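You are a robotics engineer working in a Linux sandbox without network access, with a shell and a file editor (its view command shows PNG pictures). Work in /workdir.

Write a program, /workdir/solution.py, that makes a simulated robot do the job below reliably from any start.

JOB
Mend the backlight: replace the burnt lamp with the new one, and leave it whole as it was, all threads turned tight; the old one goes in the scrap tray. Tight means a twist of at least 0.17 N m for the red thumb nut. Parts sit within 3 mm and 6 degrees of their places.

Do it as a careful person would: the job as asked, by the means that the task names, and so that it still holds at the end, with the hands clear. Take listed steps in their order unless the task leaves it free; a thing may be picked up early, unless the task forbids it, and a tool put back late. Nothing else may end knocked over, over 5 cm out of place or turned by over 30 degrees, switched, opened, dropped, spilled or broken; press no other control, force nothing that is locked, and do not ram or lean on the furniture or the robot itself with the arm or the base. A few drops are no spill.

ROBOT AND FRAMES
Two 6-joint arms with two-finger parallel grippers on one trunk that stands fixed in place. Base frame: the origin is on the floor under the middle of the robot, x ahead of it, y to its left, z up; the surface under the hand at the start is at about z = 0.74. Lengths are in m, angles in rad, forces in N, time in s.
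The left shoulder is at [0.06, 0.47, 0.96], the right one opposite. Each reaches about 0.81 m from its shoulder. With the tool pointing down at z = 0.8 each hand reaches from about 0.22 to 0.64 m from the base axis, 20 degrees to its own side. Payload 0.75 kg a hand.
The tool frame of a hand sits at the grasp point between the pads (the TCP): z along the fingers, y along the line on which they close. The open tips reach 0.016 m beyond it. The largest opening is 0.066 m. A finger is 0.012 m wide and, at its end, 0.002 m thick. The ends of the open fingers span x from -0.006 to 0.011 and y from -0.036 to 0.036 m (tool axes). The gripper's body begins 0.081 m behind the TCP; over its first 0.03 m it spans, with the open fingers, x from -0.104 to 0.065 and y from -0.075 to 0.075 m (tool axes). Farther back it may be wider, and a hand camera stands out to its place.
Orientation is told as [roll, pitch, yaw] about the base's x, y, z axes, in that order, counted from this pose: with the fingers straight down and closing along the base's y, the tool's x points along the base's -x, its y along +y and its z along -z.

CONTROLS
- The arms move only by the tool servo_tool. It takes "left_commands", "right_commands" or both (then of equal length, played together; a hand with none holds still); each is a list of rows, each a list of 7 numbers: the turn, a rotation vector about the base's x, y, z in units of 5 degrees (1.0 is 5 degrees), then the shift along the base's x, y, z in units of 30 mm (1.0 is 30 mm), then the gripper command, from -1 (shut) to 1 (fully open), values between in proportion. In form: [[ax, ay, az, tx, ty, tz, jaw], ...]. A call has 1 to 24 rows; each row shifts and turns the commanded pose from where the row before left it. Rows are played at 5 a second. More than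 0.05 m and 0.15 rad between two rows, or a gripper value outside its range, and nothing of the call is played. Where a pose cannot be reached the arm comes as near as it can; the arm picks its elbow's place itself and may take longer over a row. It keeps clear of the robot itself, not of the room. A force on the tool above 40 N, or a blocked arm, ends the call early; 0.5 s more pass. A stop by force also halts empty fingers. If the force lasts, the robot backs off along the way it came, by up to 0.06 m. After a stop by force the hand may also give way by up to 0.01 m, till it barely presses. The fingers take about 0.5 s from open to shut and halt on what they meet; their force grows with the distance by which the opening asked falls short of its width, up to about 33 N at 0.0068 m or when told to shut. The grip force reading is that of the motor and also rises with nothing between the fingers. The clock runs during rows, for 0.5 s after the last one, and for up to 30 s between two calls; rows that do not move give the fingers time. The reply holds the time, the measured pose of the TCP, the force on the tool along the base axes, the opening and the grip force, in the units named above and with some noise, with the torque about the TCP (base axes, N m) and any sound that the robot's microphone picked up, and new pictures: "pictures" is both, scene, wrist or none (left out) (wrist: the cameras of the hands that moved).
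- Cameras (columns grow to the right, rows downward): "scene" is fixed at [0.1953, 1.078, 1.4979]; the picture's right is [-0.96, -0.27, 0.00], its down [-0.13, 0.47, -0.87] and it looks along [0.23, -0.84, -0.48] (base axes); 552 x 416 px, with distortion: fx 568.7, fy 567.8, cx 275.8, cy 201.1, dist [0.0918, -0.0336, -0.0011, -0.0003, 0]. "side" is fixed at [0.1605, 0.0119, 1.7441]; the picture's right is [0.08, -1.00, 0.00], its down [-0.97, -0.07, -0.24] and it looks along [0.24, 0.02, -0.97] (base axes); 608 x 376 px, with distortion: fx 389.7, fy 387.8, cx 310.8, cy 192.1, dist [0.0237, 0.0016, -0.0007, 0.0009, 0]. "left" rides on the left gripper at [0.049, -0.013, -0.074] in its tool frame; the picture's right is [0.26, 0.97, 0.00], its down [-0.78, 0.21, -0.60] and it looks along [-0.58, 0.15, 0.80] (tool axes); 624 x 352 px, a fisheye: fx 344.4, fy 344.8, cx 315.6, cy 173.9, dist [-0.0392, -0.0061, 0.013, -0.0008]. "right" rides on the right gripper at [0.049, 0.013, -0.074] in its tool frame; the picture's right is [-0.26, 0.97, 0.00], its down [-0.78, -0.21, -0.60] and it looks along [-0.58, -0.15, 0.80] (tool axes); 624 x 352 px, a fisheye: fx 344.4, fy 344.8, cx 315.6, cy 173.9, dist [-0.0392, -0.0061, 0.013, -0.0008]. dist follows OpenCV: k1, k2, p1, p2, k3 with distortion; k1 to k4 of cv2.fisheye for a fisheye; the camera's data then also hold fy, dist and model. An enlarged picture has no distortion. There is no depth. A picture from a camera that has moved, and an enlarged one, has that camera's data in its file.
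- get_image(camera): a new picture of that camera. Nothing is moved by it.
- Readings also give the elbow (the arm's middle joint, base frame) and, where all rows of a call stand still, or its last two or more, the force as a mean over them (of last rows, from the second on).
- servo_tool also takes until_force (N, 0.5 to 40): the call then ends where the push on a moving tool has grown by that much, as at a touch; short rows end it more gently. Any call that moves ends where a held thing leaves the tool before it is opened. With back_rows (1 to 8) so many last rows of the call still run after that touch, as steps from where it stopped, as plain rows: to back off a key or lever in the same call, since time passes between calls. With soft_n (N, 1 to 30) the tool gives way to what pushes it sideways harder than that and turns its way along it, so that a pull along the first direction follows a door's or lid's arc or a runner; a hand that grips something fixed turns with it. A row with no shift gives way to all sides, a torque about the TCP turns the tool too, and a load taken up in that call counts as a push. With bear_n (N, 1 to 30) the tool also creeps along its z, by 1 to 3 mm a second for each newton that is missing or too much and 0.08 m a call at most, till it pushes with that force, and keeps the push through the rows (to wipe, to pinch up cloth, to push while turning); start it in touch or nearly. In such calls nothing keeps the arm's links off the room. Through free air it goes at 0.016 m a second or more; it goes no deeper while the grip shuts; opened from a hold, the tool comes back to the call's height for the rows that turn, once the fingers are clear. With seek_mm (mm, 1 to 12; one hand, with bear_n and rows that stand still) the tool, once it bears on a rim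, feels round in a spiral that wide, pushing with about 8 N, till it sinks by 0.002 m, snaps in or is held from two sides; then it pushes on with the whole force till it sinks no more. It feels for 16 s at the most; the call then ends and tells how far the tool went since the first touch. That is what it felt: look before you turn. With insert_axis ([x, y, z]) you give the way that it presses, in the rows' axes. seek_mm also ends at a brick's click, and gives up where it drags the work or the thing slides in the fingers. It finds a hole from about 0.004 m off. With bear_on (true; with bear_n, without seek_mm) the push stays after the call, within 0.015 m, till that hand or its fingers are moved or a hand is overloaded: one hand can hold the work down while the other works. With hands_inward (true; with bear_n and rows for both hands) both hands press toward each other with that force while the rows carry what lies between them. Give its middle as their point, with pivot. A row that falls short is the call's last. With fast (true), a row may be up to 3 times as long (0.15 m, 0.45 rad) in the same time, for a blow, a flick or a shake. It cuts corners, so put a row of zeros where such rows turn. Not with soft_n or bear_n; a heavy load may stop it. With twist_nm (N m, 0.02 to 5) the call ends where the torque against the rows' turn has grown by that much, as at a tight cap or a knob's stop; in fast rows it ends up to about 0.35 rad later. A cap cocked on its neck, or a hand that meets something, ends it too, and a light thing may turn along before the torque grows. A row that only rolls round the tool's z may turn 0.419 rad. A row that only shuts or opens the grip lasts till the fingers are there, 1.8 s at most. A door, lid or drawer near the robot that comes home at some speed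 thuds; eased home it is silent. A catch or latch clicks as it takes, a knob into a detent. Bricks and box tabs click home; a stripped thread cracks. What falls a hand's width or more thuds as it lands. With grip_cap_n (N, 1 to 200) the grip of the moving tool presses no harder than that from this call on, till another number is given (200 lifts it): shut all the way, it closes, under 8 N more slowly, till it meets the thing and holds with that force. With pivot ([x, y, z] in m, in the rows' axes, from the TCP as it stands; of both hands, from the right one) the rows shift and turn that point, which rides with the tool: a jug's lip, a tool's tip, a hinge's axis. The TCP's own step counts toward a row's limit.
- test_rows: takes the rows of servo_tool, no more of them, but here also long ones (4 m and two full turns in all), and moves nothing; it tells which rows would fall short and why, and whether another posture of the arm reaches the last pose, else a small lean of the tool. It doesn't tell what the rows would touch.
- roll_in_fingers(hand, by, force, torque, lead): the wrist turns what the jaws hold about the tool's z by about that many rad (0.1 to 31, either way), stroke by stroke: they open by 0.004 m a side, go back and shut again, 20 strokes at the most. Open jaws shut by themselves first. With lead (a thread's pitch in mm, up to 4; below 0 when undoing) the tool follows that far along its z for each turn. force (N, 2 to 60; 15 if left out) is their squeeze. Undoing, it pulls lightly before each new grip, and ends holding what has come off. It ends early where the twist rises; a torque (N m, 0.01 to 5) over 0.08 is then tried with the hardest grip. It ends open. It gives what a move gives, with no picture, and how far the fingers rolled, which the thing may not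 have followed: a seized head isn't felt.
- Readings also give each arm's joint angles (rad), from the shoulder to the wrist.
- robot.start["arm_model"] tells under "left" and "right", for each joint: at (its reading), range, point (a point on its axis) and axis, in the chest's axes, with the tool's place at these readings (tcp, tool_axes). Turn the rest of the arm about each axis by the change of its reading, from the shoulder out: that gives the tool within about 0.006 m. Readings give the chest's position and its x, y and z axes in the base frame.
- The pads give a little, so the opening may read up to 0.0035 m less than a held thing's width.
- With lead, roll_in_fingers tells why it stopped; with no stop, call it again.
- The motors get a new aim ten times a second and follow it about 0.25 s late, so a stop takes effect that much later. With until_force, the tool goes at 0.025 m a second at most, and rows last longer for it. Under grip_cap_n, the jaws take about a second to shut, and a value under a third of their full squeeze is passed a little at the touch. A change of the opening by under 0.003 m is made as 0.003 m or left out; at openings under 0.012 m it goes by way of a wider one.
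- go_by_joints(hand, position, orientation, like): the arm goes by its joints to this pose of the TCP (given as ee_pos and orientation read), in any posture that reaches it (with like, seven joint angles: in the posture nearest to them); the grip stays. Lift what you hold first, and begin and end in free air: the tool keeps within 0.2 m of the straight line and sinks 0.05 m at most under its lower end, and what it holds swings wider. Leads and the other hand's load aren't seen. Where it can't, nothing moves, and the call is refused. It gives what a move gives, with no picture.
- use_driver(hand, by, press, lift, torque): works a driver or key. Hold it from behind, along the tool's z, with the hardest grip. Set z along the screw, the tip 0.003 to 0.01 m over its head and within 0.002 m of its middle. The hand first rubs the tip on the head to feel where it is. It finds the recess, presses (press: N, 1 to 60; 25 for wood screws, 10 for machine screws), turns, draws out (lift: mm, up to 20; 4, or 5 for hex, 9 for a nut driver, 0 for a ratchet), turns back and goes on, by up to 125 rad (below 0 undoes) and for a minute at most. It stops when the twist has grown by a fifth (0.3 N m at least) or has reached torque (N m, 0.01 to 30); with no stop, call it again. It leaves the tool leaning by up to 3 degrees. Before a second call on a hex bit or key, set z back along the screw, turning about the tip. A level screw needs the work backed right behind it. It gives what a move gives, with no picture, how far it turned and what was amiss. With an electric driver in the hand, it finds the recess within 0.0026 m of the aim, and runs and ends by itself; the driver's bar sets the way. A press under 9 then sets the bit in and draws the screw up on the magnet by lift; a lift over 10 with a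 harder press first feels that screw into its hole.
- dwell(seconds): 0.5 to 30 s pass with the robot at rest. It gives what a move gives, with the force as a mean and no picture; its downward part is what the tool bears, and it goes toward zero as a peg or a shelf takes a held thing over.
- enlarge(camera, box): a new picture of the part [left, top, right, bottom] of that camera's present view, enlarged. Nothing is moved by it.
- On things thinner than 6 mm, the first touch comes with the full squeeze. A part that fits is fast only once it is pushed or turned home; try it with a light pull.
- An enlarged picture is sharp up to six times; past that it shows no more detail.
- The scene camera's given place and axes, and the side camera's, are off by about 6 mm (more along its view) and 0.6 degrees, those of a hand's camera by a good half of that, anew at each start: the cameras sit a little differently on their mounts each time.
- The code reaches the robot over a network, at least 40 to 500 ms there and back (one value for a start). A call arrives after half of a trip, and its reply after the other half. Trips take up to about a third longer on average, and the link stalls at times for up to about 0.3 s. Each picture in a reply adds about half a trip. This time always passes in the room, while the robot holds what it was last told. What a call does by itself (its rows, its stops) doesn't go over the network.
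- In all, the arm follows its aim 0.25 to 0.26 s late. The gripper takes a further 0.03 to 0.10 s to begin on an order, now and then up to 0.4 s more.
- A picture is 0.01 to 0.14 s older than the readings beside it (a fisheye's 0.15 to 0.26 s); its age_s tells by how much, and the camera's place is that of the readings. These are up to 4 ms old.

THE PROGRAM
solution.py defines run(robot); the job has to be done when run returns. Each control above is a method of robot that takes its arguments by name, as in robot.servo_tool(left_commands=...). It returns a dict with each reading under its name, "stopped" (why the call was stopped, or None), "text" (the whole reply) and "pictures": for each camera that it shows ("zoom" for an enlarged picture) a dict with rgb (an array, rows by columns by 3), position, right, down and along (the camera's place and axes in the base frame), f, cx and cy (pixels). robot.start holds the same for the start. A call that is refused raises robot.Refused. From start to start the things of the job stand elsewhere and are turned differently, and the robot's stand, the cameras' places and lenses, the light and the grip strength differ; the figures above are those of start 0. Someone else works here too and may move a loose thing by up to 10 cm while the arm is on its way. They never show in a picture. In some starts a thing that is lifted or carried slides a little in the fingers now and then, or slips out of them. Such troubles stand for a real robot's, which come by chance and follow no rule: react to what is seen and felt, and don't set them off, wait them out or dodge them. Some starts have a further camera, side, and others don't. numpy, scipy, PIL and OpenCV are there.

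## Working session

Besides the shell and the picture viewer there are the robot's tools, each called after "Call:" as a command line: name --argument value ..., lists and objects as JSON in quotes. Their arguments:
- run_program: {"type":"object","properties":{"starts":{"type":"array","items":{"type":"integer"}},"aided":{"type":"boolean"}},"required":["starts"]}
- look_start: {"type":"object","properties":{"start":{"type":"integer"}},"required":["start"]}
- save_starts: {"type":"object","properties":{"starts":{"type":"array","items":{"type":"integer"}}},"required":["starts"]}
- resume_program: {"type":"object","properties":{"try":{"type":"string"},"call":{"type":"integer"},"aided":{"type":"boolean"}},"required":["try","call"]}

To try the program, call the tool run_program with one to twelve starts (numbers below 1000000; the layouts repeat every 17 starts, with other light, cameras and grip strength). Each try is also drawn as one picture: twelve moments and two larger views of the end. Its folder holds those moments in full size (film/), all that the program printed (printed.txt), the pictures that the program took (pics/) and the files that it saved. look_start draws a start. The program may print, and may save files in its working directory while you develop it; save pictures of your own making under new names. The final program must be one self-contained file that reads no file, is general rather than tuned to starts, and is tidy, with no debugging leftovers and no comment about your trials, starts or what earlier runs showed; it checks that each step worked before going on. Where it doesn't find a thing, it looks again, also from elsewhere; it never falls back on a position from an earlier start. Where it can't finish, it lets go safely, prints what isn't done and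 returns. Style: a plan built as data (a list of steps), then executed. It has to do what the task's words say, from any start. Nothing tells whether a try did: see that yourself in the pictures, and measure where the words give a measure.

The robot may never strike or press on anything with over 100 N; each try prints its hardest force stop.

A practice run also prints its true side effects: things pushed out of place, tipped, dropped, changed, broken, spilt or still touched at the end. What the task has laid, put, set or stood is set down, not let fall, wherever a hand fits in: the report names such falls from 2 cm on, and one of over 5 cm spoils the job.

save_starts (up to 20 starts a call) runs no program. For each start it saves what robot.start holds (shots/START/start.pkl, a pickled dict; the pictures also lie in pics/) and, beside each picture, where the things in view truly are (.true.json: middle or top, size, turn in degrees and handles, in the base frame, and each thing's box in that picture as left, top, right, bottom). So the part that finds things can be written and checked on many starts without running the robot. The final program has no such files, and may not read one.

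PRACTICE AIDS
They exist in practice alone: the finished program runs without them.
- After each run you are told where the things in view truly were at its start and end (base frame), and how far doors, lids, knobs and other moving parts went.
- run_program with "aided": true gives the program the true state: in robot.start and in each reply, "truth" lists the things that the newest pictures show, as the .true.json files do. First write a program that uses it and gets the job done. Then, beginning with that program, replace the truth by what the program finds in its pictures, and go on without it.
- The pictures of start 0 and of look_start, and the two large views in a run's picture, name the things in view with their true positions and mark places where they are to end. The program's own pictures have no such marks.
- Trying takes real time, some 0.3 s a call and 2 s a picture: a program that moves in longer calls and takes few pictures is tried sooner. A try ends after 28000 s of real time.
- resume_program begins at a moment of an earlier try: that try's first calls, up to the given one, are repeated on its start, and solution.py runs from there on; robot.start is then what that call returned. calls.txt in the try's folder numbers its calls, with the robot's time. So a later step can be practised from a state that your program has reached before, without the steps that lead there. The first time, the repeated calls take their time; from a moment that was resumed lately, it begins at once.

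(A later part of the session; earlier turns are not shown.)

```bash
cd /workdir; cat dev/p3_arm.py
```

```text
# ---------------------------------------------------------------- arms

JOINTS = [0, 1, 3, 4, 5, 6]
MOUNT = {"left": twist([0.04858, -0.01287, -0.07398, -0.5438, -0.4185, 1.2640]),
         "right": twist([0.04858, 0.01287, -0.07398, -0.4482, -0.5824, 1.7590])}
PLAY = np.array([0.003, 0.014, 0.004, 0.0015, 0.002, 0.006])  # rad that a command runs ahead of its joint
SAG = np.array([0.0, -0.02, -0.008, 0.0, 0.0, 0.0])  # rad between command and joint under the arm's weight
TIP = 0.016  # fingertips beyond the TCP
PAD = 0.003  # middle of the fingertips along the tool's x
OPEN, SWING = 0.066, 2.8  # the fingers' widest opening; the wrist's roll to either side
FINGER_LINES = 1e-3 * np.array([[[0.0, -0.2, 15.8], [6.5, -0.1, 16.0], [0, -1, 1]],
                                [[-2.9, 0.3, 10.8], [-13.3, 3.2, -17.8], [-1, -1, 0]],
                                [[9.4, 3.4, 12.2], [13.0, 11.2, -5.6], [1, 1, 1]]])
FINGER_HULL = 1e-3 * np.array([[-1.5, -0.3, 16], [9, -0.3, 16], [9, 2, 16], [-1.5, 2, 16], [-22, 5, -42],
                               [24, 5, -42], [20, 27, -40], [-20, 27, -40], [14, 30, -18], [14, 42, -30]])
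BOX_WIDE, BOX_NEAR = [70, 0, 554, 352], [130, 20, 490, 230]  # parts of a hand camera's picture


class Arm:
    """One arm: its kinematics, what its camera has taught about their errors, and its moves."""

    def __init__(self, robot, side):
        self.robot, self.side = robot, side
        model, chest = robot.start["arm_model"][side], np.array(robot.start["chest position"])
        self.home = np.array(model["at"])[JOINTS]
        self.limits = np.array(model["range"])[JOINTS]
        self.points = np.array(model["point"])[JOINTS] + chest
        self.axes = np.array(model["axis"])[JOINTS]
        self.axes /= np.linalg.norm(self.axes, axis=1, keepdims=True)
        axes = Rotation.from_matrix(np.array(model["tool_axes"]).T).as_matrix()
        self.home_tool = pose(np.array(model["tcp"]) + chest, axes)
        # errors: six joint offsets, the shoulder's place, the camera's seat, two wrist joints' give
        self.errors = np.zeros(17)
        self.doubt = np.diag(np.square([0.05] + [0.025] * 5 + [0.025, 0.025, 0.015] + [0.0035] * 3 + [0.006] * 3 + [0.05] * 2))
        self.q = self.home
        self._read(robot.start)
        self.sag, self.command, self.opening = SAG, self.q, OPEN
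        self.adrift, self.still, self.knows_seat = True, True, False  # adrift: the command is not known exactly
        self.held, self.hold = None, None  # the thing in the fingers, and its pose in the tool's frame

    # -- kinematics

    def _chain(self, q):
        T, points, axes = np.eye(4), [], []
        for point, axis, angle in zip(self.points, self.axes, q - self.home):
            points.append(apply(T, point))
            axes.append(T[:3, :3] @ axis)
            R = rotmat(axis * angle)
            T = T @ pose(point - R @ point, R)
        T = T @ self.home_tool
        return T, np.vstack([np.cross(axes, T[:3, 3] - points).T, np.transpose(axes)])

    def _true(self, q, errors):
        J = self._chain(q)[1]
        q = q + errors[:6] + np.r_[0, 0, 0, errors[15:] * J[2, 3:5], 0]
        T, J = self._chain(q)
        return pose(errors[6:9]) @ T, J

    def _seat(self, errors):
        return MOUNT[self.side] @ twist(errors[9:15])

    def solve(self, goal, q=None, true=True):
        """Joint readings that put the tool at the goal, or None."""
        q = np.array(self.q if q is None else q)
        for _ in range(40):
            T, J = self._true(q, self.errors) if true else self._chain(q)
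            miss = gap(T, goal)
            if np.abs(miss).max() < 2e-6:
                return q
            step = np.linalg.solve(J.T @ J + 1e-6 * np.eye(6), J.T @ miss)
            q += step * min(1.0, 0.4 / np.abs(step).max())
            q[2] = max(q[2], 0.22)
        return None

    @property
    def tool(self):
        return self._true(self.q, self.errors)[0]

    @property
    def seat(self):
        return self._seat(self.errors)

    # -- readings and pictures

    def _read(self, reply):
        side = self.side
        self.reply = reply
        self.width, self.twist = reply[side + "_gripper_width"], reply[side + "_ft_torque"][2]
        q = np.array(reply[side + "_joint angles"])[JOINTS]
        R = Rotation.from_euler("xyz", reply[side + "_orientation"]).as_matrix() @ DOWN[:3, :3]
        self._refine(q, pose(reply[side + "_ee_pos"], R), 6e-4)

    def _refine(self, q, tool, turn_noise):
        """Blends the coarse joint readings with the finer reading of the tool's pose."""
        T, J = self._chain(q)
        w = 1 / np.square([1e-4] * 3 + [turn_noise] * 3)
        self.q = q + np.linalg.solve(J.T @ (J * w[:, None]) + np.eye(6) / 1e-3 ** 2, J.T @ (w * gap(T, tool)))

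    def look(self, box=BOX_NEAR):
        if not self.still:
            self.rest()
        view = View(self.robot.enlarge(camera=self.side, box=box)["pictures"]["zoom"])
        self._refine(self.q, view.camera @ inv(MOUNT[self.side]), 1e-4)
        view.camera = self.tool @ self.seat
        view.slopes = self._slopes(lambda errors: self._true(self.q, errors)[0] @ self._seat(errors))
        J = adjoint(inv(view.camera) @ pose(self.tool[:3, 3])) @ self._chain(self.q)[1]
        view.doubt = view.slopes @ self.doubt @ view.slopes.T + J @ J.T * 8e-4 ** 2 + spread(2e-4, 2e-4, 1e-3, 1e-3)
        for side in (-1, 1):
            view.mask_out(apply(inv(self.seat), (FINGER_HULL + [0, self.width / 2, 0]) * [1, side, 1]))
        return view

    def _slopes(self, camera):
        back = inv(camera(self.errors))
        return np.transpose([untwist(back @ camera(self.errors + step)) / 1e-5 for step in 1e-5 * np.eye(17)])

    def learn(self, slopes, fit):
        """Learns the arm's errors from how far a fit lies from its guess."""
        gain = self.doubt @ slopes.T @ np.linalg.inv(fit.doubt)
        self.errors = self.errors + gain @ untwist(fit.guess @ inv(fit.seen))
        self.doubt = self.doubt - gain @ (fit.doubt - fit.left) @ gain.T

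    def learn_seat(self):
        """Finds how the camera sits on its mount from the outline of the fingers, at two openings."""
        def fingers(eye):
            lines = FINGER_LINES + np.outer([1, 1, 0], [0, self.width / 2, 0])
            return [line_edge("black", *line * [1, side, 1], 0.001) for side in (-1, 1) for line in lines]
        slopes, fits = self._slopes(self._seat), []
        for opening in (0.036, OPEN):
            self.jaws(opening)
            view = self.look()
            view.free = np.ones_like(view.free)
            fits.append(Fit(view, fingers, inv(self.seat), slopes @ self.doubt @ slopes.T + spread(1e-4, 1e-4, 2e-4, 2e-4)))
        self.knows_seat = all(fit.good(0.7) for fit in fits) and norm(gap(fits[0].seen, fits[1].seen)[:3]) < 0.0015
        if self.knows_seat:
            self.learn(slopes, fits[1])

    def loosen(self):
        """Allows for a new landmark, whose place is known only roughly."""
        self.doubt = self.doubt + np.diag(np.square([0.006] + [0.002] * 5 + [0.003] * 3 + [0] * 8))

    def in_hand(self, view):
        """Fits the held thing, takes over its pose in the fingers, and masks it out of the view."""
        thing, fits = self.held, []
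        snug = np.diag(np.square([0.003, 0.0006, 0.003, 0.01, 0.06, 0.01]))
        if thing.round:  # its picture does not tell its depth
            snug = spread(0.001, 1e-5, 1e-5, 1e-5)
        top = shift(z=thing.top)
        slid = adjoint(top) @ spread(0.002, 0.004, 0.06, 0.01) @ adjoint(top).T
        for hold, doubt in [(self.hold, snug)] + [(shift(z=sunk) @ self.hold @ top @ turn(x=roll) @ inv(top), slid)
                                                  for roll in (0, 0.14, -0.14) for sunk in thing.slides]:
            guess = inv(self.seat) @ hold
            fits.append(Fit(view, thing.outline, guess, adjoint(guess) @ doubt @ adjoint(guess).T, thing.rough))
            if fits[-1].good(0.75):
                break
        fit = max(fits, key=lambda fit: fit.share)
        if fit.good(0.6):
            self.hold = self.seat @ fit.seen
        view.mask_out(apply(inv(self.seat) @ self.hold, thing.corners()), 6)
        if thing.slides:
            self.square_hold()
        return fit

    def square_hold(self):
        """The fingers keep the layer that they grip level and centred, however those above it lean or slide."""
        top, roll = shift(z=self.held.top - 0.006), np.arctan(self.hold[2, 1] / self.hold[2, 2])
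        if abs(roll) > 0.04:
            self.hold = self.hold @ top @ turn(x=-roll) @ inv(top) @ shift(z=-PLATE[1] * abs(roll))
        self.hold[1, 3] = np.clip(self.hold[1, 3], -0.001, 0.001)

    def empty(self):
        return self.width < 2 * min(self.held.half[1], PLATE[1]) - 0.006

    def reach(self, point):
        return norm(point[:2] - self.points[1][:2] - self.errors[6:8])

    def heading(self, point):
        towards = point - self.points[1]
        return np.arctan2(towards[1], towards[0])

    def overlook(self, point, distance, yaw, pitch=0.0):
        """A pose that shows the point in the clear part of the picture; the hand leans out if it must."""
        camera, heading = self.seat[:3, 3], self.heading(point)
        ray = np.array([-0.32, -6 * camera[1], 0.945])
        for lean in np.arange(0, 0.9, 0.07):
            R = level((0, 0, 0), heading) @ turn(y=-lean) @ turn(z=yaw - heading) @ turn(y=pitch) @ DOWN
            goal = pose(point - R[:3, :3] @ (camera + distance * ray), R)
            q = self.posture(goal, 0.7)
            if q is not None and q[4] > 0.3 and abs(q[5]) < SWING:
                return goal
        return None

    # -- moves

    def _load(self, q):
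        """How hard the arm's weight bears on each joint, against a middling posture."""
        return np.array([1, (self.reach(self._chain(q)[0][:3, 3]) / 0.49) ** 2, 1, 1, 1, 1])

    def _hold(self, q):
        """The command that would hold the joints there if they had no friction."""
        return q + self.sag * self._load(q)

    def wake(self, q):
        """Goes by the joints to these readings; from then on the command is known exactly."""
        self.command = self._hold(q)
        goal = self._chain(self.command)[0]
        angles = Rotation.from_matrix((goal @ DOWN)[:3, :3]).as_euler("xyz")
        self._read(self.robot.go_by_joints(hand=self.side, position=goal[:3, 3].tolist(), orientation=angles.tolist(),
                                           like=np.insert(self.command, 2, 0).tolist()))
        self.adrift, self.still = bool(self.reply["stopped"]), False

    def play(self, rows):
        self.still = not np.any(rows)
        rows = [[float(v) for v in row] + [self.opening / OPEN * 2 - 1] for row in rows]
        for first in range(0, len(rows), 24):
            self._read(self.robot.servo_tool(**{self.side + "_commands": rows[first:first + 24]}))
            if self.reply["stopped"]:
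                self.command, self.adrift = self._hold(self.q), True
                raise Failed("the %s hand was stopped: %s" % (self.side, self.reply["stopped"]))

    def rest(self, rows=1):
        self.play(np.zeros((rows, 6)))

    def jaws(self, opening):
        self.opening = min(opening, OPEN)
        self.rest(3)

    def drive(self, commands):
        """Takes the command through these joint angles, one set a row."""
        rows = []
        for command in commands:
            step = gap(self._chain(self.command)[0], self._chain(command)[0])
            longest = 0.145 if (command - self.command)[:5].any() else 0.41
            parts = int(max(norm(step[:3]) / 0.048, norm(step[3:]) / longest)) + 1
            rows += [np.r_[step[3:] / np.radians(5), step[:3] / 0.03] / parts] * parts
            self.command = command
        self.play(rows)

    def follow(self, path, free=True):
        """Drives through joint readings, taking up each joint's play as it sets off."""
        lead = np.clip((self.command - self._hold(self.q)) / (PLAY * self._load(self.q)), -1, 1)
        last, run, commands = self.q, np.zeros(6), []
        for q in path:
            way = np.sign(q - last) * (np.abs(q - last) > 3e-4)
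            run = np.where(way * run < 0, 0, run) + q - last
            lead, last = np.where(way != 0, way, lead), q
            commands.append(self._hold(q) + lead * PLAY * self._load(q))
        self.drive(commands)
        if free:
            self.sag = self.sag - 0.1 * np.clip(self.q - last, -0.01, 0.01) * (np.abs(run) > 0.015)

    def line(self, goal, speed):
        """Joint readings that take the TCP to the goal in a straight line, easing in and out."""
        start, end = self.tool, self.posture(goal)
        if end is None:
            raise Failed("the %s hand cannot reach %s" % (self.side, goal[:3, 3].round(3)))
        length = norm(goal[:3, 3] - start[:3, 3])
        n = int(max(length / (0.2 * speed), np.abs(end - self.q).max() / min(0.13, 2 * speed)) * 1.2) + 1
        path = []
        for t in np.arange(1, n + 1) / n:
            t -= np.sin(2 * np.pi * t) / (8 * np.pi)
            q = self.q + t * (end - self.q)
            straight = self.solve(pose(start[:3, 3] + t * (goal - start)[:3, 3], self._true(q, self.errors)[0]), q)
            path.append(q if straight is None else straight)
        return path

    def glide(self, goal, speed=0.15, free=True):
        self.follow(self.line(goal, speed), free)

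    def posture(self, goal, bend=0.42):
        """Joint readings for the goal with the elbow up and bent at least so far, or None."""
        heading = self.heading(goal[:3, 3])
        roll = wrap(yaw_of(goal @ DOWN) - heading)
        q = self.solve(goal, [heading * self.axes[0, 2], 0.6, 1.1, 0.0, 1.45, roll * self.axes[5, 2]])
        if q is None or q[2] < bend or (q < self.limits[:, 0] + 0.04).any() or (q > self.limits[:, 1] - 0.04).any():
            return None
        return q

    def trim(self, step):
        """One small correction of the joints that leaves the sticky shoulder where it is."""
        step = step * [1, 0, 1, 1, 1, 1]
        lead = 0.5 * np.clip(self.command - self._hold(self.q), -PLAY, PLAY) * [1, 0, 1, 1, 1, 1]
        lead = np.where(np.abs(step) > 0.25 * PLAY, PLAY * np.sign(step), lead)
        self.drive([self._hold(self.q + step) + lead])

    def settle(self, goal, within, height=0.002, tries=10):
        """Corrects until the readings put the tool at the goal; the demand eases with each try."""
        weights = np.array([1, 1, 0.5, 0.05, 0.05, 0.06])
        for done in range(tries):
            miss, J = gap(self.tool, goal), self._chain(self.q)[1]
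            if norm(miss[:2]) < within * (1 + done / tries) and abs(miss[2]) < height and norm(miss[3:]) < 0.016:
                return
            if abs(np.linalg.solve(J, miss)[1]) > 0.014:
                self.glide(goal, 0.05)
            else:
                self.trim(np.linalg.lstsq(J * weights[:, None] * [1, 0, 1, 1, 1, 1], miss * weights, rcond=None)[0])

    def sunk(self, q, height):
        """These joint readings, with the shoulder alone turned to put the TCP at that height."""
        for _ in range(3):
            T, J = self._true(q, self.errors)
            q = q + np.eye(6)[1] * (height - T[2, 3]) / J[2, 1]
        return q

    def aim(self, goal, hover):
        """Hovers so that the shoulder alone can take the tool down to the goal, however it sticks."""
        end = self.posture(goal)
        above = self._true(self.sunk(end, goal[2, 3] + hover), self.errors)[0]
        if norm(gap(self.tool, above)[:3]) > 0.003:
            self.glide(above, 0.04)
        for done in range(12):
            miss = gap(self._true(self.sunk(self.q, goal[2, 3]), self.errors)[0], goal)
            if norm(miss[:2]) < 0.0004 * (1 + done / 8) and norm(miss[3:]) < 0.012:
                return
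            self.trim(end - self.q)

    def dip(self, height):
        self.relax()
        self.follow(np.linspace(self.q, self.sunk(self.q, height), 5)[1:], free=False)

    def nearest(self, goal):
        """The goal, drawn in toward the shoulder as far as need be."""
        inward = rotmat((0, 0, self.heading(goal[:3, 3])))[:, 0]
        drawn = (pose(-pull * inward) @ goal for pull in np.arange(0, 0.2, 0.005))
        return next((T for T in drawn if self.posture(T, 0.55) is not None), goal)

    def rise(self, height, speed=0.08):
        """Goes straight up to that height, if it is below it."""
        if self.tool[2, 3] < height - 0.004:
            self.glide(self.nearest(shift(z=height - self.tool[2, 3]) @ self.tool), speed)

    def travel(self, goal, height, speed=0.15):
        """Goes to the goal and keeps above that height on the way."""
        if norm(gap(self.tool, goal)[:2]) > 0.02 or norm(gap(self.tool, goal)[3:]) > 0.3:
            self.rise(height)
            if goal[2, 3] < height - 0.004:
                self.glide(self.nearest(shift(z=height - goal[2, 3]) @ goal), speed)
                speed = 0.08
        self.glide(self.nearest(goal), speed)

    def shove(self, goal):
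        """Slides a gripped thing over the board; the arm bends down under a push outward and lags in one sideways."""
        axes = rotmat((0, 0, self.heading(goal[:3, 3])))
        outward, sideways, _ = (goal - self.tool)[:3, 3] @ axes
        rise = 0.012 * max(np.cos(np.arctan2(sideways, outward)), 0)
        goal = pose(axes[:, 1] * np.clip(sideways, -0.0022, 0.0022)) @ goal
        self.follow([q + rise * np.linalg.inv(self._chain(q)[1])[:, 2] for q in self.line(goal, 0.04)], free=False)
        for _ in range(8):
            miss = gap(self.tool, goal) * [1, 1, 0, 0, 0, 1]
            if norm(miss[:2]) < 0.001 and abs(miss[5]) < 0.008:
                break
            self.nudge(miss * min(0.7, 0.004 / (norm(miss[:2]) + 1e-9)))

    def press(self, goal, beyond):
        """Goes down gently and aims beyond the goal; tells how far above the goal it came to rest."""
        self.glide(shift(z=-beyond) @ goal, 0.02, free=False)
        return self.tool[2, 3] - goal[2, 3]

    def land(self, goal):
        """Presses on the goal, and on past it for as long as nothing bears the load."""
        for deeper in np.arange(0, 0.045, 0.004):
            over = self.press(shift(z=-deeper) @ goal, 0.004)
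            if over > -0.0025:
                break
        return over

    def relax(self):
        """Puts the command in the middle of the play, so that the arm neither creeps nor pushes."""
        self.drive([self._hold(self.q)])

    def roll(self, to):
        """Rolls the last joint to that reading."""
        angles = np.linspace(self.command[5], to, int(abs(to - self.command[5]) / 0.4) + 2)[1:]
        self.drive([np.r_[self.command[:5], angle] for angle in angles])

    def wind(self, end, twist):
        """Rolls clockwise toward that reading, step by step, till it twice meets the twist; tells whether it did."""
        felt, met = 0.0, 0
        while met < 2 and self.command[5] > end:
            self.roll(max(self.command[5] - np.clip(1.5 * (twist - felt), 0.07, 0.35), end))
            felt = self.twist
            if felt > twist / 2:
                self.rest()
                felt = (felt + self.twist) / 2
            met += felt >= twist
        return met == 2

    def wiggle(self):
        """Stirs the fingertips round, so that a part pressed on a pin finds its way."""
        angles = np.linspace(0, 4 * np.pi, 17)[1:]
        stir = [np.sin(a / 4) * np.array([0, 0, 0, 0.012 * np.cos(a), 0.012 * np.sin(a), 0]) for a in angles]
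        self.drive(self.command + np.array(stir))

    def nudge(self, step):
        """Shifts and turns the command a little, without regard to the play."""
        self.drive([self.command + np.linalg.solve(self._chain(self.command)[1], step)])
```

```bash
cd /workdir; wc -l runs/063_start53/calls.txt; tail -60 runs/063_start53/calls.txt | cut -c1-220; ls runs/063_start53/pics | tail -30; cat dev/mock.py
```

```text
436 runs/063_start53/calls.txt
377 631.9 s servo_tool
378 632.3 s enlarge
379 634.1 s servo_tool
380 639.2 s servo_tool
381 640.5 s servo_tool
382 641.6 s servo_tool
383 641.9 s enlarge
384 646.8 s servo_tool
385 648.3 s servo_tool
386 649.4 s servo_tool
387 649.7 s enlarge
388 651.8 s servo_tool
389 653.4 s servo_tool
390 654.5 s servo_tool
391 654.9 s enlarge
392 656.8 s servo_tool
393 657.9 s servo_tool
394 658.9 s servo_tool
395 660.0 s servo_tool
396 661.1 s servo_tool
397 662.1 s servo_tool
398 663.2 s servo_tool
399 664.3 s servo_tool
400 666.2 s servo_tool
401 667.9 s servo_tool
402 669.0 s servo_tool
403 669.4 s enlarge
404 671.8 s servo_tool
405 673.9 s servo_tool
406 675.9 s servo_tool
407 677.6 s servo_tool
408 680.1 s servo_tool
409 681.9 s servo_tool
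410 683.4 s servo_tool
411 685.6 s go_by_joints
412 688.5 s servo_tool
413 689.6 s servo_tool
414 690.0 s enlarge
415 693.8 s servo_tool
416 694.9 s servo_tool
417 695.3 s enlarge
418 700.8 s servo_tool
419 701.9 s servo_tool
420 702.3 s enlarge
421 708.3 s servo_tool
422 712.8 s servo_tool
423 713.9 s servo_tool
424 714.3 s enlarge
425 716.7 s servo_tool
426 718.2 s servo_tool
427 720.4 s servo_tool
428 721.8 s servo_tool
429 724.0 s servo_tool
430 725.4 s servo_tool
431 727.6 s servo_tool
432 729.1 s servo_tool
433 731.2 s servo_tool
434 732.7 s servo_tool
435 734.8 s servo_tool
436 736.3 s servo_tool
388_zoom.json
388_zoom.png
394_zoom.json
394_zoom.png
399_zoom.json
399_zoom.png
403_zoom.json
403_zoom.png
410_zoom.json
410_zoom.png
422_zoom.json
422_zoom.png
426_zoom.json
426_zoom.png
431_zoom.json
431_zoom.png
435_zoom.json
435_zoom.png
439_zoom.json
439_zoom.png
452_zoom.json
452_zoom.png
463_zoom.json
463_zoom.png
467_zoom.json
467_zoom.png
470_zoom.json
470_zoom.png
474_zoom.json
474_zoom.png
"""kinematic stand-in with true vision: finds logic and reach faults"""
import sys,json,glob,traceback,os
os.environ['OMP_NUM_THREADS']=os.environ['OPENBLAS_NUM_THREADS']='1'
exec(open('/workdir/dev/lib.py').read())
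cv2.setNumThreads(1)
ZOOM={tuple(BOX_WIDE):(308.3,319.2,308.2),tuple(BOX_NEAR):json.load(open('/workdir/runs/050_start34/pics/486_zoom.json'))}
z=ZOOM[tuple(BOX_NEAR)]; ZOOM[tuple(BOX_NEAR)]=(z['f'],z['cx'],z['cy'])
HALF=dict(base=BASE,new=LAMP,burnt=LAMP,pile=PLATE,n0=NUT,n1=NUT,tray=TRAY,rails=RAILS)
TOP=dict(base=BASE_TOP,new=LAMP_TOP,burnt=LAMP_TOP,pile=PILE,n0=NUT_TOP,n1=NUT_TOP)
BLANK=np.zeros((624,624,3),np.uint8)
class Sim:
    class Refused(Exception): pass
    def __init__(s,start,seed,rate):
        s.rng=np.random.default_rng(seed); s.rate=rate; st=pickle.load(open('/workdir/shots/%d/start.pkl'%start,'rb')); s.start=st
        T={}
        for f in glob.glob('/workdir/shots/%d/pics/*.true.json'%start):
            j=json.load(open(f))
            for t in (j if isinstance(j,list) else j['things']):
                if 'centre' in t: T[t['name']]=level(np.r_[t['centre'][:2],BOARD],np.radians(t.get('yaw',0)))
        s.board=T['repair kit board']@turn(z=np.pi/2); B=T['backlight base']; s.home=B
        s.T=dict(base=B,tray=T['scrap tray'],new=T['new lamp'],rails=s.board@shift(y=0.23),burnt=B@shift(z=BASE_TOP),pile=B@shift(z=BASE_TOP),n0=B@shift(-STUD,0,PILE_TOP),n1=B@shift(STUD,0,PILE_TOP))
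        s.on={'burnt','pile','n0','n1'}; s.h={'n0':0.,'n1':0.}; s.A={}; s.log=[]; s.n=0; s.step=''; s.hits={}
        for side in ('left','right'):
            a=Arm(Fake(st),side); a.c=a._hold(a.q); a.T=a._chain(a.c)[0]; a.g=None; a.w=OPEN; a.tz=0; s.A[side]=a
    def blocks(s,name):
        T=s.T[name]
        if name=='base': b=[(shift(),BASE,BASE_TOP),(shift(-STUD),(.003,.003),STUD_TOP),(shift(STUD),(.003,.003),STUD_TOP)]
        elif name=='tray': b=framed(TRAY,np.subtract(TRAY,.004),TRAY_FLOOR,TRAY_TOP)
        elif name=='rails': b=[(shift(y=y),(RAILS[0],.004),RAIL_TOP) for y in (-.045,.045)]
        elif name=='pile': b=framed(PLATE,WINDOW,PILE-.012,PILE)
        elif name[0]=='n' and name!='new': b=[(shift(),(.0095,.0095),NUT_TOP)]
        else: b=[(shift(),HALF[name],TOP[name])]
        return [(T@o,h,T[2,3]+t) for o,h,t in b]
    def rest(s,name):
        T=s.T[name]; L=level(T[:3,3],yaw_of(T)); B=s.T['base']; m=(inv(B)@L)
        if name in('n0','n1'):
            for x in (-STUD,STUD):
                if norm(m[:2,3]-[x,0])<0.002 and 'pile' in s.on: s.T[name]=level(apply(B,(x,0,PILE_TOP+THREAD)),yaw_of(T)); s.on.add(name); s.h[name]=THREAD; return
                if norm(m[:2,3]-[x,0])<0.010 and any(a.g==name for a in s.A.values()): s.T[name]=level(np.r_[T[:2,3],BOARD+STUD_TOP],yaw_of(T)); return
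        elif norm(m[:2,3])<0.003 and abs(wrap(yaw_of(m),np.pi))<0.05 and (name=='pile' or 'pile' not in s.on):
            s.T[name]=B@shift(z=BASE_TOP)@turn(z=np.pi*(m[0,0]<0)); s.on.add(name); return
        for push in np.arange(0,0.08,0.002):
          for d in s.rng.permutation(8):
            p=L[:2,3]+push*np.array([np.cos(d*np.pi/4),np.sin(d*np.pi/4)]); under=[(t,gaps(p[None],0,(0,0),b,h)[0]<-0.004) for k in s.T if k!=name for b,h,t in s.blocks(k) if gaps(p[None],yaw_of(L),HALF[name],b,h)[0]<0 and s.T[k][2,3]<L[2,3]+0.004]
            top=max(under+[(BOARD,True)]); 
            if top[1] or sum(abs(t-top[0])<1e-4 for t,_ in under)>1: s.T[name]=level(np.r_[p,top[0]],yaw_of(L)); return
    def reply(s,stopped=None):
        r=dict(stopped=stopped)
        for side,a in s.A.items():
            T=a._chain(a.q)[0]
            r.update({side+'_gripper_width':a.w,side+'_ft_torque':[0,0,a.tz],side+'_ft_force':[0,0,0],side+'_joint angles':np.insert(a.q,2,0).tolist(),side+'_ee_pos':T[:3,3].tolist(),side+'_orientation':Rotation.from_matrix((T@DOWN)[:3,:3]).as_euler('xyz').tolist()})
        return r
    def note(s,*a): s.log.append('#%d %s: %s'%(s.n,s.step,' '.join(map(str,a))))
    def collide(s,a,T):
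        if T[2,3]>BOARD+0.2: return
        H=np.array([[-1.5,0,16],[9,2,16],[9,9,0],[-8,6,0],[14,30,-18],[-10,20,-18],[14,42,-30],[-20,27,-40],[20,27,-40]])*1e-3+[0,a.w/2,0]
        Q=np.vstack([H,H*[1,-1,1],[(x,y,-0.081) for x in (-.104,-.05,0,.065) for y in (-.075,0,.075)]]); Q=apply(T,Q); own=np.zeros((0,3))
        if a.g and a.g!='base' and a.g not in s.on: own=apply(s.T[a.g],[(x*HALF[a.g][0],y*HALF[a.g][1],0.007) for x in (-.7,0,.7) for y in (-.7,.7)])
        if a.g=='base': own=apply(s.T['base'],[(x*BASE[0],y*BASE[1],0.004) for x in np.linspace(-1,1,9) for y in np.linspace(-1,1,5)])
        for k in s.T:
            if k==a.g or a.g=='base' and k in s.on: continue
            for b,h,t in s.blocks(k):
                for tag,X in (('hand',Q),('load',own)):
                    if len(X):
                        m=apply(inv(b),X); d=np.minimum((h-np.abs(m[:,:2])).min(1),np.minimum(t-X[:,2],X[:,2]-b[2,3]+0.003)).max()
                        if d>0.002 and (s.step,k,tag) not in s.hits: s.hits[s.step,k,tag]=1; s.note('HIT',a.side,tag,k,'%.1f'%(d*1000),'w%.0f'%(a.w*1000))
    def settle(s,a):
        want=a.c-(a._hold(a.q)-a.q); P_=PLAY*a._load(a.q); old=a._chain(a.q)[0]; a.q=np.clip(a.q,want-P_,want+P_); T=a._chain(a.q)[0]; a.tz=0
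        if a.g:
            N=T@a.grip; g=a.g
            if g=='base':
                N=level(np.r_[N[:2,3],BOARD],yaw_of(N)); D=N@inv(s.T['base'])
                for k in s.on|{'base'}: s.T[k]=D@s.T[k]
            elif g in s.h and g in s.on and not (s.h[g]>=THREAD and N[2,3]>s.T[g][2,3]+0.003):
                d=wrap(yaw_of(T@DOWN)-yaw_of(old@DOWN)); s.h[g]=min(s.h[g]+d/2/np.pi*0.001,THREAD); a.tz=max(-s.h[g],0)*2*np.pi/0.001*0.4
                s.T[g]=level(np.r_[s.T[g][:2,3],BOARD+PILE_TOP+s.h[g]],0)
            else:
                s.on.discard(g); s.T[g]=N; keep=dict(s.T); on=set(s.on); h=dict(s.h)
                if N[2,3]<BOARD+0.085:
                    s.rest(g); R=s.T[g]; s.T,s.on,s.h=keep,on,h
                    if norm((R-N)[:2,3])<0.0035 and R[2,3]>N[2,3]: a.q=a.sunk(a.q,T[2,3]+R[2,3]-N[2,3]); T=a._chain(a.q)[0]; s.T[g]=T@a.grip
        s.collide(a,T); return norm((T-old)[:3,3]),T
    def servo_tool(s,**k):
        s.n+=1; (key,rows),=k.items(); a=s.A[key[:-9]]
        for r in rows:
            if norm(r[3:6])*0.03>0.05 or norm(r[:3])*np.radians(5)>0.42: raise s.Refused('row')
            if any(r[:6]):
                a.T=pose(a.T[:3,3]+0.03*np.array(r[3:6]),rotmat(np.radians(5)*np.array(r[:3]))@a.T[:3,:3]); c=a.solve(a.T,a.c,False)
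                if c is None or (c<a.limits[:,0]).any() or (c>a.limits[:,1]).any(): s.note('SHORT',a.side,c)
                else: a.c=c
                moved,T=s.settle(a)
                if moved>0.008 and a.g in('new','burnt','n0','n1') and a.g not in s.on and s.T[a.g][2,3]>BOARD+0.03 and s.rng.random()<0.02*s.rate:
                    g=a.g; a.g=None; a.w=0.0; s.T[g]=s.T[g]@turn(z=s.rng.normal(0,.2)); s.rest(g); s.note('slip',g,P(s.T[g])); a.c=a._hold(a.q); a.T=a._chain(a.c)[0]; return s.reply('left the tool')
                if moved>0.02 and not a.g and s.rng.random()<0.004*s.rate: s.meddle(T)
            o=(r[6]+1)/2*OPEN
            if a.g and o>a.w+0.0015:
                g=a.g; a.g=None
                if g!='base' and g not in s.on:
                    z=s.T[g][2,3]; s.rest(g)
                    if z-s.T[g][2,3]>0.008: s.note('FELL',g,round((z-s.T[g][2,3])*1000))
            if not a.g:
                T=a._chain(a.q)[0]
                for g in ('n0','n1','pile','new','burnt'):
                    if g in('new','burnt') and g in s.on and 'pile' in s.on: continue
                    m=inv(s.T[g])@T@inv(FINGERTIPS); w=2*HALF[g][1]
                    if o<w-0.002<a.w and abs(m[0,3])<HALF[g][0] and abs(m[1,3])<0.008 and -0.004<m[2,3]<TOP[g]-0.001 and (g in s.h or abs(wrap(yaw_of(m),np.pi))<0.3):
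                        if g=='pile' and s.on&{'n0','n1'}: g='base'
                        a.g,a.w,a.grip=g,w-0.001,inv(T)@s.T[g]; break
                else: a.w=o
        return s.reply()
    def meddle(s,T):
        L=[g for g in ('new','burnt','n0','n1') if g not in s.on and s.T[g][2,3]<BOARD+0.001 and all(a.g!=g for a in s.A.values()) and norm((T-s.T[g])[:3,3])>0.11]
        if not L: return
        g=L[s.rng.integers(len(L))]
        for _ in range(30):
            d=s.rng.uniform(0,2*np.pi); p=s.T[g][:2,3]+s.rng.uniform(.03,.1)*np.array([np.cos(d),np.sin(d)]); y=yaw_of(s.T[g])+s.rng.normal(0,.4); N=level(np.r_[p,BOARD],y)
            if (np.abs((inv(s.board)@N)[:2,3])<np.subtract(BOARD_HALF,0.02)).all() and all(gaps(p[None],y,HALF[g],b,h)[0]>0.01 for k in s.T if k!=g for b,h,t in s.blocks(k)):
                s.T[g]=N; s.note('moved',g,P(N)); return
    def go_by_joints(s,hand,position,orientation,like):
        s.n+=1; a=s.A[hand]; a.c=np.array(like)[JOINTS]; a.T=a._chain(a.c)[0]; s.settle(a); return s.reply()
    def enlarge(s,camera,box):
        s.n+=1; a=s.A[camera]; C=a._chain(a.q)[0]@MOUNT[camera]; f,cx,cy=ZOOM[tuple(box)]; s.cam=C
        return dict(pictures=dict(zoom=dict(rgb=BLANK,f=f,cx=cx,cy=cy,position=C[:3,3],right=C[:3,0],down=C[:3,1],along=C[:3,2])))
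def _vi(s,p):
    s.f,s.centre=p['f'],np.array([p['cx'],p['cy']]); s.camera=s.true=pose(p['position'],np.column_stack([p[k] for k in ('right','down','along')])); s.free=np.ones((624,624),np.uint8); s.world=dict(W.T); s.on=set(W.on)
View.__init__=_vi; View.cue=lambda s,n: None
KIND=dict(whole_outline=['base'],base_edges=['base'],pile_outline=['pile'],new_outline=['new'],burnt_outline=['burnt'],nut_outline=['n0','n1'],tray_outline=['tray'],rails_outline=['rails'])
def cands(view,outline):
    return [view.world[k] for k in KIND[outline.__name__] if not (k in('new','burnt') and k in view.on and 'pile' in view.on) and not (outline is whole_outline and 'pile' not in view.on)]
def _fit(s,view,outline,guess,doubt,rough=0.):
    s.view,s.outline,s.guess,s.doubt,s.seen,s.left,s.share,s.count,s.cues=view,outline,guess,doubt,guess,doubt,0.,0,{}; s.eye=inv(guess)[:3,3]
    back=adjoint(inv(guess)); sig=np.sqrt(np.diag(back@doubt@back.T))
    for T in cands(view,outline):
        S=inv(view.true)@T; y=yaw_of(inv(S)@guess); S=S@turn(z=y if outline is nut_outline else np.pi*(abs(y)>np.pi/2)); m=untwist(inv(guess)@S)
        if norm(m[:2])<3*sig[0]+0.004 and abs(m[2])<3*sig[2]+0.005 and abs(m[5])<0.15:
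            s.seen=S
            if s._lay_out(): s.share,s.count,s.left=1.,len(s.P),doubt*0.01
            else: s.seen=guess
Fit.__init__=_fit
def _gs(s,view,floor):
    return [level(np.r_[(view.camera@inv(view.true)@T)[:2,3],floor],yaw_of(T)) for T in cands(view,s.outline) if abs(T[2,3]-floor)<0.025 and view.sees(view.project(apply(inv(view.true)@T,[(x*s.patch[0]*.8,y*s.patch[1]*.8,s.top) for x in(-1,1) for y in(-1,1)]))).all()]
Thing.guesses=_gs
Arm.learn_seat=lambda s: setattr(s,'knows_seat',True)
_at=Job.attempt
def _a(s,what,step,names):
    W.step=step.__name__
    def st(*a):
        try: step(*a)
        except Exception as e: raise
    return _at(s,what,step,names)
Job.attempt=_a
def print(*a):
    e=sys.exc_info()
    W.note('>',*a,*([[(f.name) for f in traceback.extract_tb(e[2])][2:]] if e[2] and not any(k in a[0] for k in('not where','left the tool')) else []))
def one(seed,rate):
    global W
    W=Sim(seed%17,seed,rate); run(W); T=W.T
    ok=W.on=={'new','pile','n0','n1'} and max(W.h.values())<0 and (np.abs((inv(T['tray'])@T['burnt'])[:2,3])<0.01).all() and norm((T['base']-W.home)[:2,3])<0.004 and 'mended' in W.log[-1]
    return seed,ok,W.n,W.log
if __name__=='__main__':
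    import multiprocessing,builtins,functools
    a,b,rate=int(sys.argv[1]),int(sys.argv[2]),float(sys.argv[3])
    with multiprocessing.Pool(int(os.environ.get('J',2))) as p:
        for seed,ok,n,log in p.imap(functools.partial(one,rate=rate),range(a,b)):
            builtins.print('==',seed,'OK' if ok else 'BAD',n,flush=True)
            for l in log:
                if 'mended' not in l: builtins.print('   ',l[:260],flush=True)
```

```bash
cd /workdir; cat dev/p4_shapes.py; sed -n 360,400p dev/p5_job.py; cat dev/lib.py; python3 mont.py /tmp/m53.png 4 300 $(ls runs/063_start53/pics/*_zoom.png | tail -16)
```

```text
# ---------------------------------------------------------------- the parts (x along a part, z up from its foot)

BOARD = 0.748  # top of the kit's board; both arms are calibrated against it
BOARD_HALF, BOARD_SHIFT = (0.160, 0.340), -0.230  # the board, in the frame of its rails
BASE, BASE_TOP = (0.095, 0.045), 0.016
STUD, STUD_TOP, PIN, PIN_TOP = 0.068, 0.075, 0.036, 0.0223
PLATE, WINDOW, PILE = (0.080, 0.028), (0.050, 0.022), 0.048  # the pile: reflector, diffuser, pane and frame
LAYERS = (0.0, 0.020, 0.028, 0.036, PILE)  # where each of them begins, and the top
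PILE_TOP = BASE_TOP + PILE
LAMP, LAMP_TOP = (0.043, 0.017), 0.010
NUT, NUT_TOP = (0.012, 0.012), 0.014
TRAY, TRAY_TOP, TRAY_FLOOR = (0.075, 0.055), 0.025, 0.004
RAILS, RAIL_TOP = (0.140, 0.045), 0.008
SPARE = 0.007  # between an open finger and the part


def block(half, low, high, x=0.0):
    return (x - half[0], -half[1], low), (x + half[0], half[1], high)


def framed(outer, inner, floor, top):
    """A floor with four walls round it, as (place, half size, top) of each."""
    (x, y), (a, b) = np.add(outer, inner) / 2, np.subtract(outer, inner) / 2
    return [(shift(), outer, floor)] + [wall for side in (-1, 1) for wall in (
        (shift(x=side * x), (a, outer[1]), top), (shift(y=side * y), (outer[0], b), top))]


def frame_edges(top, eye, others=()):
    """Outline of the wooden frame whose top face lies at that height."""
    (a, b), (c, d), low, high = PLATE, np.add(WINDOW, 0.001), top - 0.012, top - 0.001
    bars = [((-a, -b, low), (a, -d, high)), ((-a, d, low), (a, b, high)),
            ((-a, -b, low), (-c, b, high)), ((c, -b, low), (a, b, high))]
    edges = box_edges("warm", PLATE, low - 0.0005, top, eye, 0.00075)
    edges += box_edges("warm", np.subtract(WINDOW, 0.00007), low - 0.001, top, eye, 0.0017, hole=True)
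    return unhidden(edges, eye, bars + list(others))


def base_edges(eye, others=()):
    return unhidden(box_edges("slate", np.subtract(BASE, 0.0002), 0, BASE_TOP, eye, 0.0012, walls=False), eye, others)


def whole_outline(eye):
    nuts = [block((0.013, 0.013), PILE_TOP, PILE_TOP + 0.02, x) for x in (-STUD, STUD)]
    return frame_edges(PILE_TOP, eye, nuts) + base_edges(eye, nuts + [block(PLATE, BASE_TOP, PILE_TOP)])


def pile_outline(eye):
    return frame_edges(PILE, eye)


def lamp_holes(eye):
    return [round_edge("light", (x, 0), 0.0025, LAMP_TOP, LAMP_TOP, eye, hole=True, n=16) for x in (-PIN, PIN)]


def new_outline(eye):
    edges = box_edges("light", np.subtract(LAMP, 0.0002), LAMP_TOP, LAMP_TOP, eye) + lamp_holes(eye)
    if norm(eye) < 0.22:
        for diode in [(0.012 * i, 0.009 * j) for i in range(-2, 3) for j in (-1, 0, 1)]:
            edges += box_edges("warm", (0.0025, 0.0025), 0.0107, 0.0111, eye, centre=diode)
    return edges


def burnt_outline(eye):
    return box_edges("tan", np.subtract(LAMP, 0.0002), 0, LAMP_TOP, eye, walls=False) + lamp_holes(eye)


def nut_outline(eye):
    """The far part of the nut's rim; its near wall mirrors the room."""
    cue, P, tangent, outward = round_edge("red", (0, 0), 0.01183, 0.0129, 0.0129, eye, n=120)
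    far = outward @ eye < 0.25 * norm(eye[:2])
    return [(cue, P[far], tangent[far], outward[far])]


def tray_outline(eye):
    return box_edges("warm", TRAY, 0, TRAY_TOP, eye, 0.001, walls=False, step=0.004)


def rails_outline(eye):
    return [edge for y in (-RAILS[1], RAILS[1])
            for edge in box_edges("warm", (RAILS[0], 0.004), 0, RAIL_TOP, eye, centre=(0, y), step=0.005)]


# Where a part may be, from the logarithms of red, green and blue on a map seen from above.

MAP_STEP = 0.0015
MAP = np.dstack(np.meshgrid(np.arange(0.17, 0.68, MAP_STEP), np.arange(-0.62, 0.62, MAP_STEP)))


def disc(size):
    return cv2.getStructuringElement(cv2.MORPH_ELLIPSE, (int(size / MAP_STEP) | 1,) * 2)


def brown(r, g, b):
    return [(r - g > low) & (r - g < 0.75) & (g - b > 0.1) & (g - b < r - g + 0.4) for low in (0.06, 0.15)]


def red(r, g, b):
    return [(r - g > low) & (g - b < 0.6 * (r - g)) for low in (0.55, 0.8)]


def yellow(r, g, b):
    return [(r - g < 0.35) & (g - b > r - g + low) & (r - g > -0.12) for low in (0.2, 0.35)]


def bright(r, g, b):
    return [(r > r.max() - less) & (r - g < 0.25) for less in (0.08, 0.16, 0.28, 0.45)]


def dark(r, g, b):
    return [g < g.max() - less for less in (0.6, 0.9, 1.2)]


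def wooden(r, g, b):
    return [(cv2.morphologyEx(r - b, cv2.MORPH_TOPHAT, disc(0.025)) > 0.18) & (r - g < 0.3)]


class Thing:
    """A part of the kit: how it looks, how it is gripped and where it was last seen."""

    def __init__(self, name, outline, colour, half, top, grip=0.003, seat=None, patch=None, offsets=(0,)):
        self.name, self.outline, self.colour, self.half, self.top = name, outline, colour, half, top
        self.grip, self.seat = grip, seat  # the fingertips over its foot; its place on the backlight's base
        self.patch, self.offsets = patch or half, offsets  # its coloured patch, and its middle from there
        self.round = half == NUT
        self.rough = 0.0003 if self.round else 0.0
        self.spins = np.arange(0, 2 * np.pi, np.pi / 6 if self.round else np.pi)
        self.holds = (0, -0.022, 0.022) if half == LAMP else (0,)  # where along it the fingers may go
        self.slides = ()  # how deep it may sink in the fingers and still be held
        self.blocks = [(shift(), half, top)]  # what a hand must keep clear of
        self.share = 0.7  # how much of its outline a picture has to show
        self.place, self.mounted, self.lost, self.askew = None, False, False, False

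    def level(self, height=None):
        return level(np.r_[self.place[:2, 3], height or self.place[2, 3]], yaw_of(self.place))

    def stance(self):
        return self.place if self.askew else self.level()

    def corners(self):
        return [(x * self.half[0], y * self.half[1], z) for x in (-1, 1) for y in (-1, 1) for z in (0, self.top)]

    def bodies(self, place):
        return [(place @ offset, half, place[2, 3] + top) for offset, half, top in self.blocks]

    def fit(self, view, place, doubt=0.003, height=0.002):
        yaw, tilt = 0.0 if self.round else min(10 * doubt, 0.08), min(30 * doubt, 0.2) if self.askew else 0.004
        place = place if self.askew else level(place[:3, 3], yaw_of(place))
        return view.fit(self.outline, place, spread(doubt, height, tilt, yaw), self.rough)

    def guesses(self, view, floor):
        """Places of the patches that have the thing's colour and size, the likeliest first."""
        uv = view.project(apply(inv(view.camera), np.dstack([MAP, np.full(MAP.shape[:2], floor + self.top)])))
        shown, found, places = view.sees(uv), [], []
        for mask in self.colour(*cv2.split(sample(view.logs, uv) * shown[..., None])):
            mask = cv2.morphologyEx((mask & shown).astype(np.uint8), cv2.MORPH_CLOSE, disc(0.007))
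            for contour in cv2.findContours(mask, cv2.RETR_LIST, cv2.CHAIN_APPROX_SIMPLE)[0]:
                middle, size, angle = cv2.minAreaRect(contour)
                yaw = np.radians(angle) + (size[0] < size[1]) * np.pi / 2
                misfit = np.abs(np.log((np.sort(size)[::-1] * MAP_STEP / 2 + 0.004) / np.add(self.patch, 0.004))).max()
                place = level(np.r_[MAP[0, 0] + np.multiply(middle, MAP_STEP), floor], yaw)
                found += [(misfit, place @ shift(y=y)) for y in self.offsets if misfit < 0.35]
        for _, place in sorted(found, key=lambda entry: entry[0]):
            if all(norm((place - other)[:2, 3]) > 0.006 for other in places):
                places.append(place)
        return places[:6]

    def search(self, view, floors, height):
        """Places on or near these floors at which the outline fits the picture, the best first."""
        guesses, places = [place for floor in floors for place in self.guesses(view, floor)], []
        fits = [self.fit(view, self.fit(view, place, 0.005, height).place, 0.002, height) for place in guesses]
        for fit in sorted(fits, key=lambda fit: -fit.share):
            off_floor = np.abs(fit.place[2, 3] - np.array(floors)).min() - np.sqrt(view.doubt[2, 2])
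            if fit.good(self.share - 0.1 * self.lost) and off_floor < 0.008 + height and all(
                    norm(view.project(fit.seen[:3, 3]) - uv) > 15 for uv, _ in places):
                places.append((view.project(fit.seen[:3, 3]), fit.place))
        return [place for _, place in places[:3]]

    def covers(self, place):
        return self.place is not None and (np.abs((inv(self.place) @ place)[:2, 3]) < self.half).all()

    def take_place(self, place):
        """Takes over a fitted place, turned end for end if that keeps its former heading."""
        flip = self.place is not None and abs(wrap(yaw_of(place) - yaw_of(self.place))) > np.pi / 2
        self.place, self.lost = place @ turn(z=np.pi * flip), False


def gaps(points, yaw, half, body, body_half):
    """Gaps between a rectangle, put at each of these points, and a body's rectangle."""
    A, B = rotmat((0, 0, yaw))[:2, :2], rotmat((0, 0, yaw_of(body)))[:2, :2]
    axes = np.hstack([A, B])
    return (np.abs((points - body[:2, 3]) @ axes) - np.abs(axes.T @ A) @ half - np.abs(axes.T @ B) @ body_half).max(-1)


def finger_room(thing, points, yaw, bodies, foot):
    """The least gap that open fingers round the thing, whose foot is so high, would leave to these bodies."""
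    least = np.ones(len(points))
    for body, half, top in bodies:
        over = min(top - foot - thing.grip, 0.05)
        if over > -0.003:
            hand = 0.008 + 0.3 * over, min(thing.half[1] + SPARE, OPEN / 2) + 0.004 + 0.85 * over
            least = np.minimum(least, gaps(points, yaw, hand, body, half))
    return least


def room(thing, points, yaw, bodies):
    """The least gap that the thing on the board, or the fingers round it, would leave to these bodies."""
    own = [gaps(points, yaw, thing.half, body, half) for body, half, _ in bodies]
    return np.min(own + [finger_room(thing, points, yaw, bodies, BOARD)], axis=0)
        cost = np.linalg.norm(points - self.work[:2, 3], axis=1) + self.strain(self.left, points, 0.52)
        self.shelf = places[(cost - 6 * np.minimum(space, 0.025)).argmin()]
        between = self.spot_between(self.burnt, fixed + self.reserved)
        self.reserved = self.reserved + self.pile.bodies(self.shelf) + self.burnt.bodies(between)

    def lay_lamp_ready(self):
        way = [body for t in (0, 0.33, 0.67) for body in self.base.bodies(pose(t * (self.work - self.home)[:3, 3]) @ self.home)]
        place = self.spot(self.new, lambda points: np.linalg.norm(points - self.work[:2, 3], axis=1) / 3 + self.strain(
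            self.left, points, 0.5), bodies=self.bodies(self.new) + self.reserved + way)
        self.bring(self.new, place, self.left)
        self.set_down(self.left, place)

    def slide_backlight(self, goal, within):
        arm = self.left
        for allowed in [within] * 5 + [1.5 * within, 0.01]:
            miss = gap(self.base.level(), goal)
            if norm(miss[:2]) < allowed and abs(miss[5]) < 12 * allowed:
                return
            self.grip(arm, self.base, self.choose_grip(arm, self.base, goal))
            arm.shove(shift(z=self.base.place[2, 3] - goal[2, 3]) @ goal @ inv(arm.hold))
            self.release(arm)
            self.sight(arm, self.base, 0.004)
        raise Failed("the backlight does not stay where it is put")

    def draw_near(self):
        self.slide_backlight(self.work, 0.006)
        self.left.loosen()
        self.study(self.left, self.base, STUDIES[1:])

    def push_back(self):
        self.left.errors = self.home_errors
        self.slide_backlight(self.home, 0.0017)

    def nut_height(self, nut, guess, view=None):
        """Sights the backlight and the nut on it; tells how far the nut stands over the frame."""
        view = self.sight(self.left, self.base, 0.002, view)
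        view.doubt = spread(1e-5, 1e-5, 1e-5, 1e-5)
        fit = nut.fit(view, self.base.place @ nut.seat @ shift(z=guess), 0.0002)
        if not fit.good(0.6):
            raise Failed("the thumb nut is not to be seen on its stud")
        return (inv(self.base.place @ nut.seat) @ fit.place)[2, 3]
import pickle,numpy as np
exec(''.join(open('/workdir/dev/'+f).read() for f in ('p1_geom.py','p2_vis.py','p3_arm.py','p4_shapes.py','p5_job.py','dbg.py')))
class Fake:
    def __init__(s,start): s.start=start
def rd(r,side): return pose(r[side+'_ee_pos'],Rotation.from_euler('xyz',r[side+'_orientation']).as_matrix()@DOWN[:3,:3])
def views(run):
    out={}
    for l in pickle.load(open(run+'/log.pkl','rb')):
        v=View(dict(rgb=cv2.imread(run+'/'+l['name']+'.png')[...,::-1],f=l['f'],cx=l['c'][0],cy=l['c'][1],position=l['camera'][:3,3],right=l['camera'][:3,0],down=l['camera'][:3,1],along=l['camera'][:3,2]))
        v.doubt=l['doubt']; v.meta=l
        if 'free' in l: v.free=l['free']
        out[l['name']]=v
    return out
def rect(v,place,half,z,res,grid=None):
    x=np.arange(-half[0],half[0],res); y=np.arange(half[1],-half[1],-res); X,Y=np.meshgrid(x,y)
    uv=v.project(apply(inv(v.camera)@place,np.dstack([X,Y,0*X+z]))); im=sample(v.rgb,uv)[...,::-1].astype(np.uint8).copy()
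    if grid:
        for g in np.arange(-int(half[0]/grid),int(half[0]/grid)+1)*grid: u=int(round((g+half[0])/res)); cv2.line(im,(u,0),(u,12),(0,0,255)); cv2.putText(im,'%d'%round(g*1000),(u-6,22),0,0.3,(0,0,255))
        for g in np.arange(-int(half[1]/grid),int(half[1]/grid)+1)*grid: u=int(round((half[1]-g)/res)); cv2.line(im,(0,u),(12,u),(0,0,255)); cv2.putText(im,'%d'%round(g*1000),(14,u+3),0,0.3,(0,0,255))
    return im
def vw(run,n,cache={}):
    if run not in cache: cache[run]={l['n']:l for l in pickle.load(open(run+'/log.pkl','rb')) if 'n' in l}
    l=cache[run][n]
    import os
    Z=sorted((x for x in os.listdir(run+'/pics') if x.endswith('zoom.png')),key=lambda x:int(x.split('_')[0])); f=run+'/pics/'+Z[len(Z)-len(cache[run])+sorted(cache[run]).index(n)]
    v=View(dict(rgb=cv2.imread(f)[...,::-1],f=l['f'],cx=l['c'][0],cy=l['c'][1],position=l['camera'][:3,3],right=l['camera'][:3,0],down=l['camera'][:3,1],along=l['camera'][:3,2]))
    v.doubt=l['doubt']; v.meta=l
    for side in (-1,1): v.mask_out(apply(inv(l['seat']),(FINGER_HULL+[0,l['width']/2,0])*[1,side,1]))
    return v
def crop(fit,r=130,k=600,gain=1.0):
    v=fit.view; c=fit.uv.mean(0); s=k/(2*r); M=np.array([[s,0,k/2-s*c[0]],[0,s,k/2-s*c[1]]]); im=cv2.warpAffine(np.clip(v.rgb[...,::-1]*gain,0,255).astype(np.uint8),M,(k,k),flags=cv2.INTER_CUBIC)
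    for u,g in zip(fit.uv,fit.hits): cv2.circle(im,tuple(int(round(x)) for x in M@np.r_[u,1]),1,(0,255,0) if g else (255,255,0),-1)
    return im
def sheet(ims,cols,out='/tmp/m.png'):
    ims=list(ims)
    while len(ims)%cols: ims.append(ims[0]*0)
    cv2.imwrite(out,np.vstack([np.hstack(ims[i:i+cols]) for i in range(0,len(ims),cols)]))
def P(T): return '(%.1f %.1f %.1f|%.1f t%.1f)'%(*(T[:3,3]*1000),np.degrees(yaw_of(T)),np.degrees(tilt_of(T)))
```

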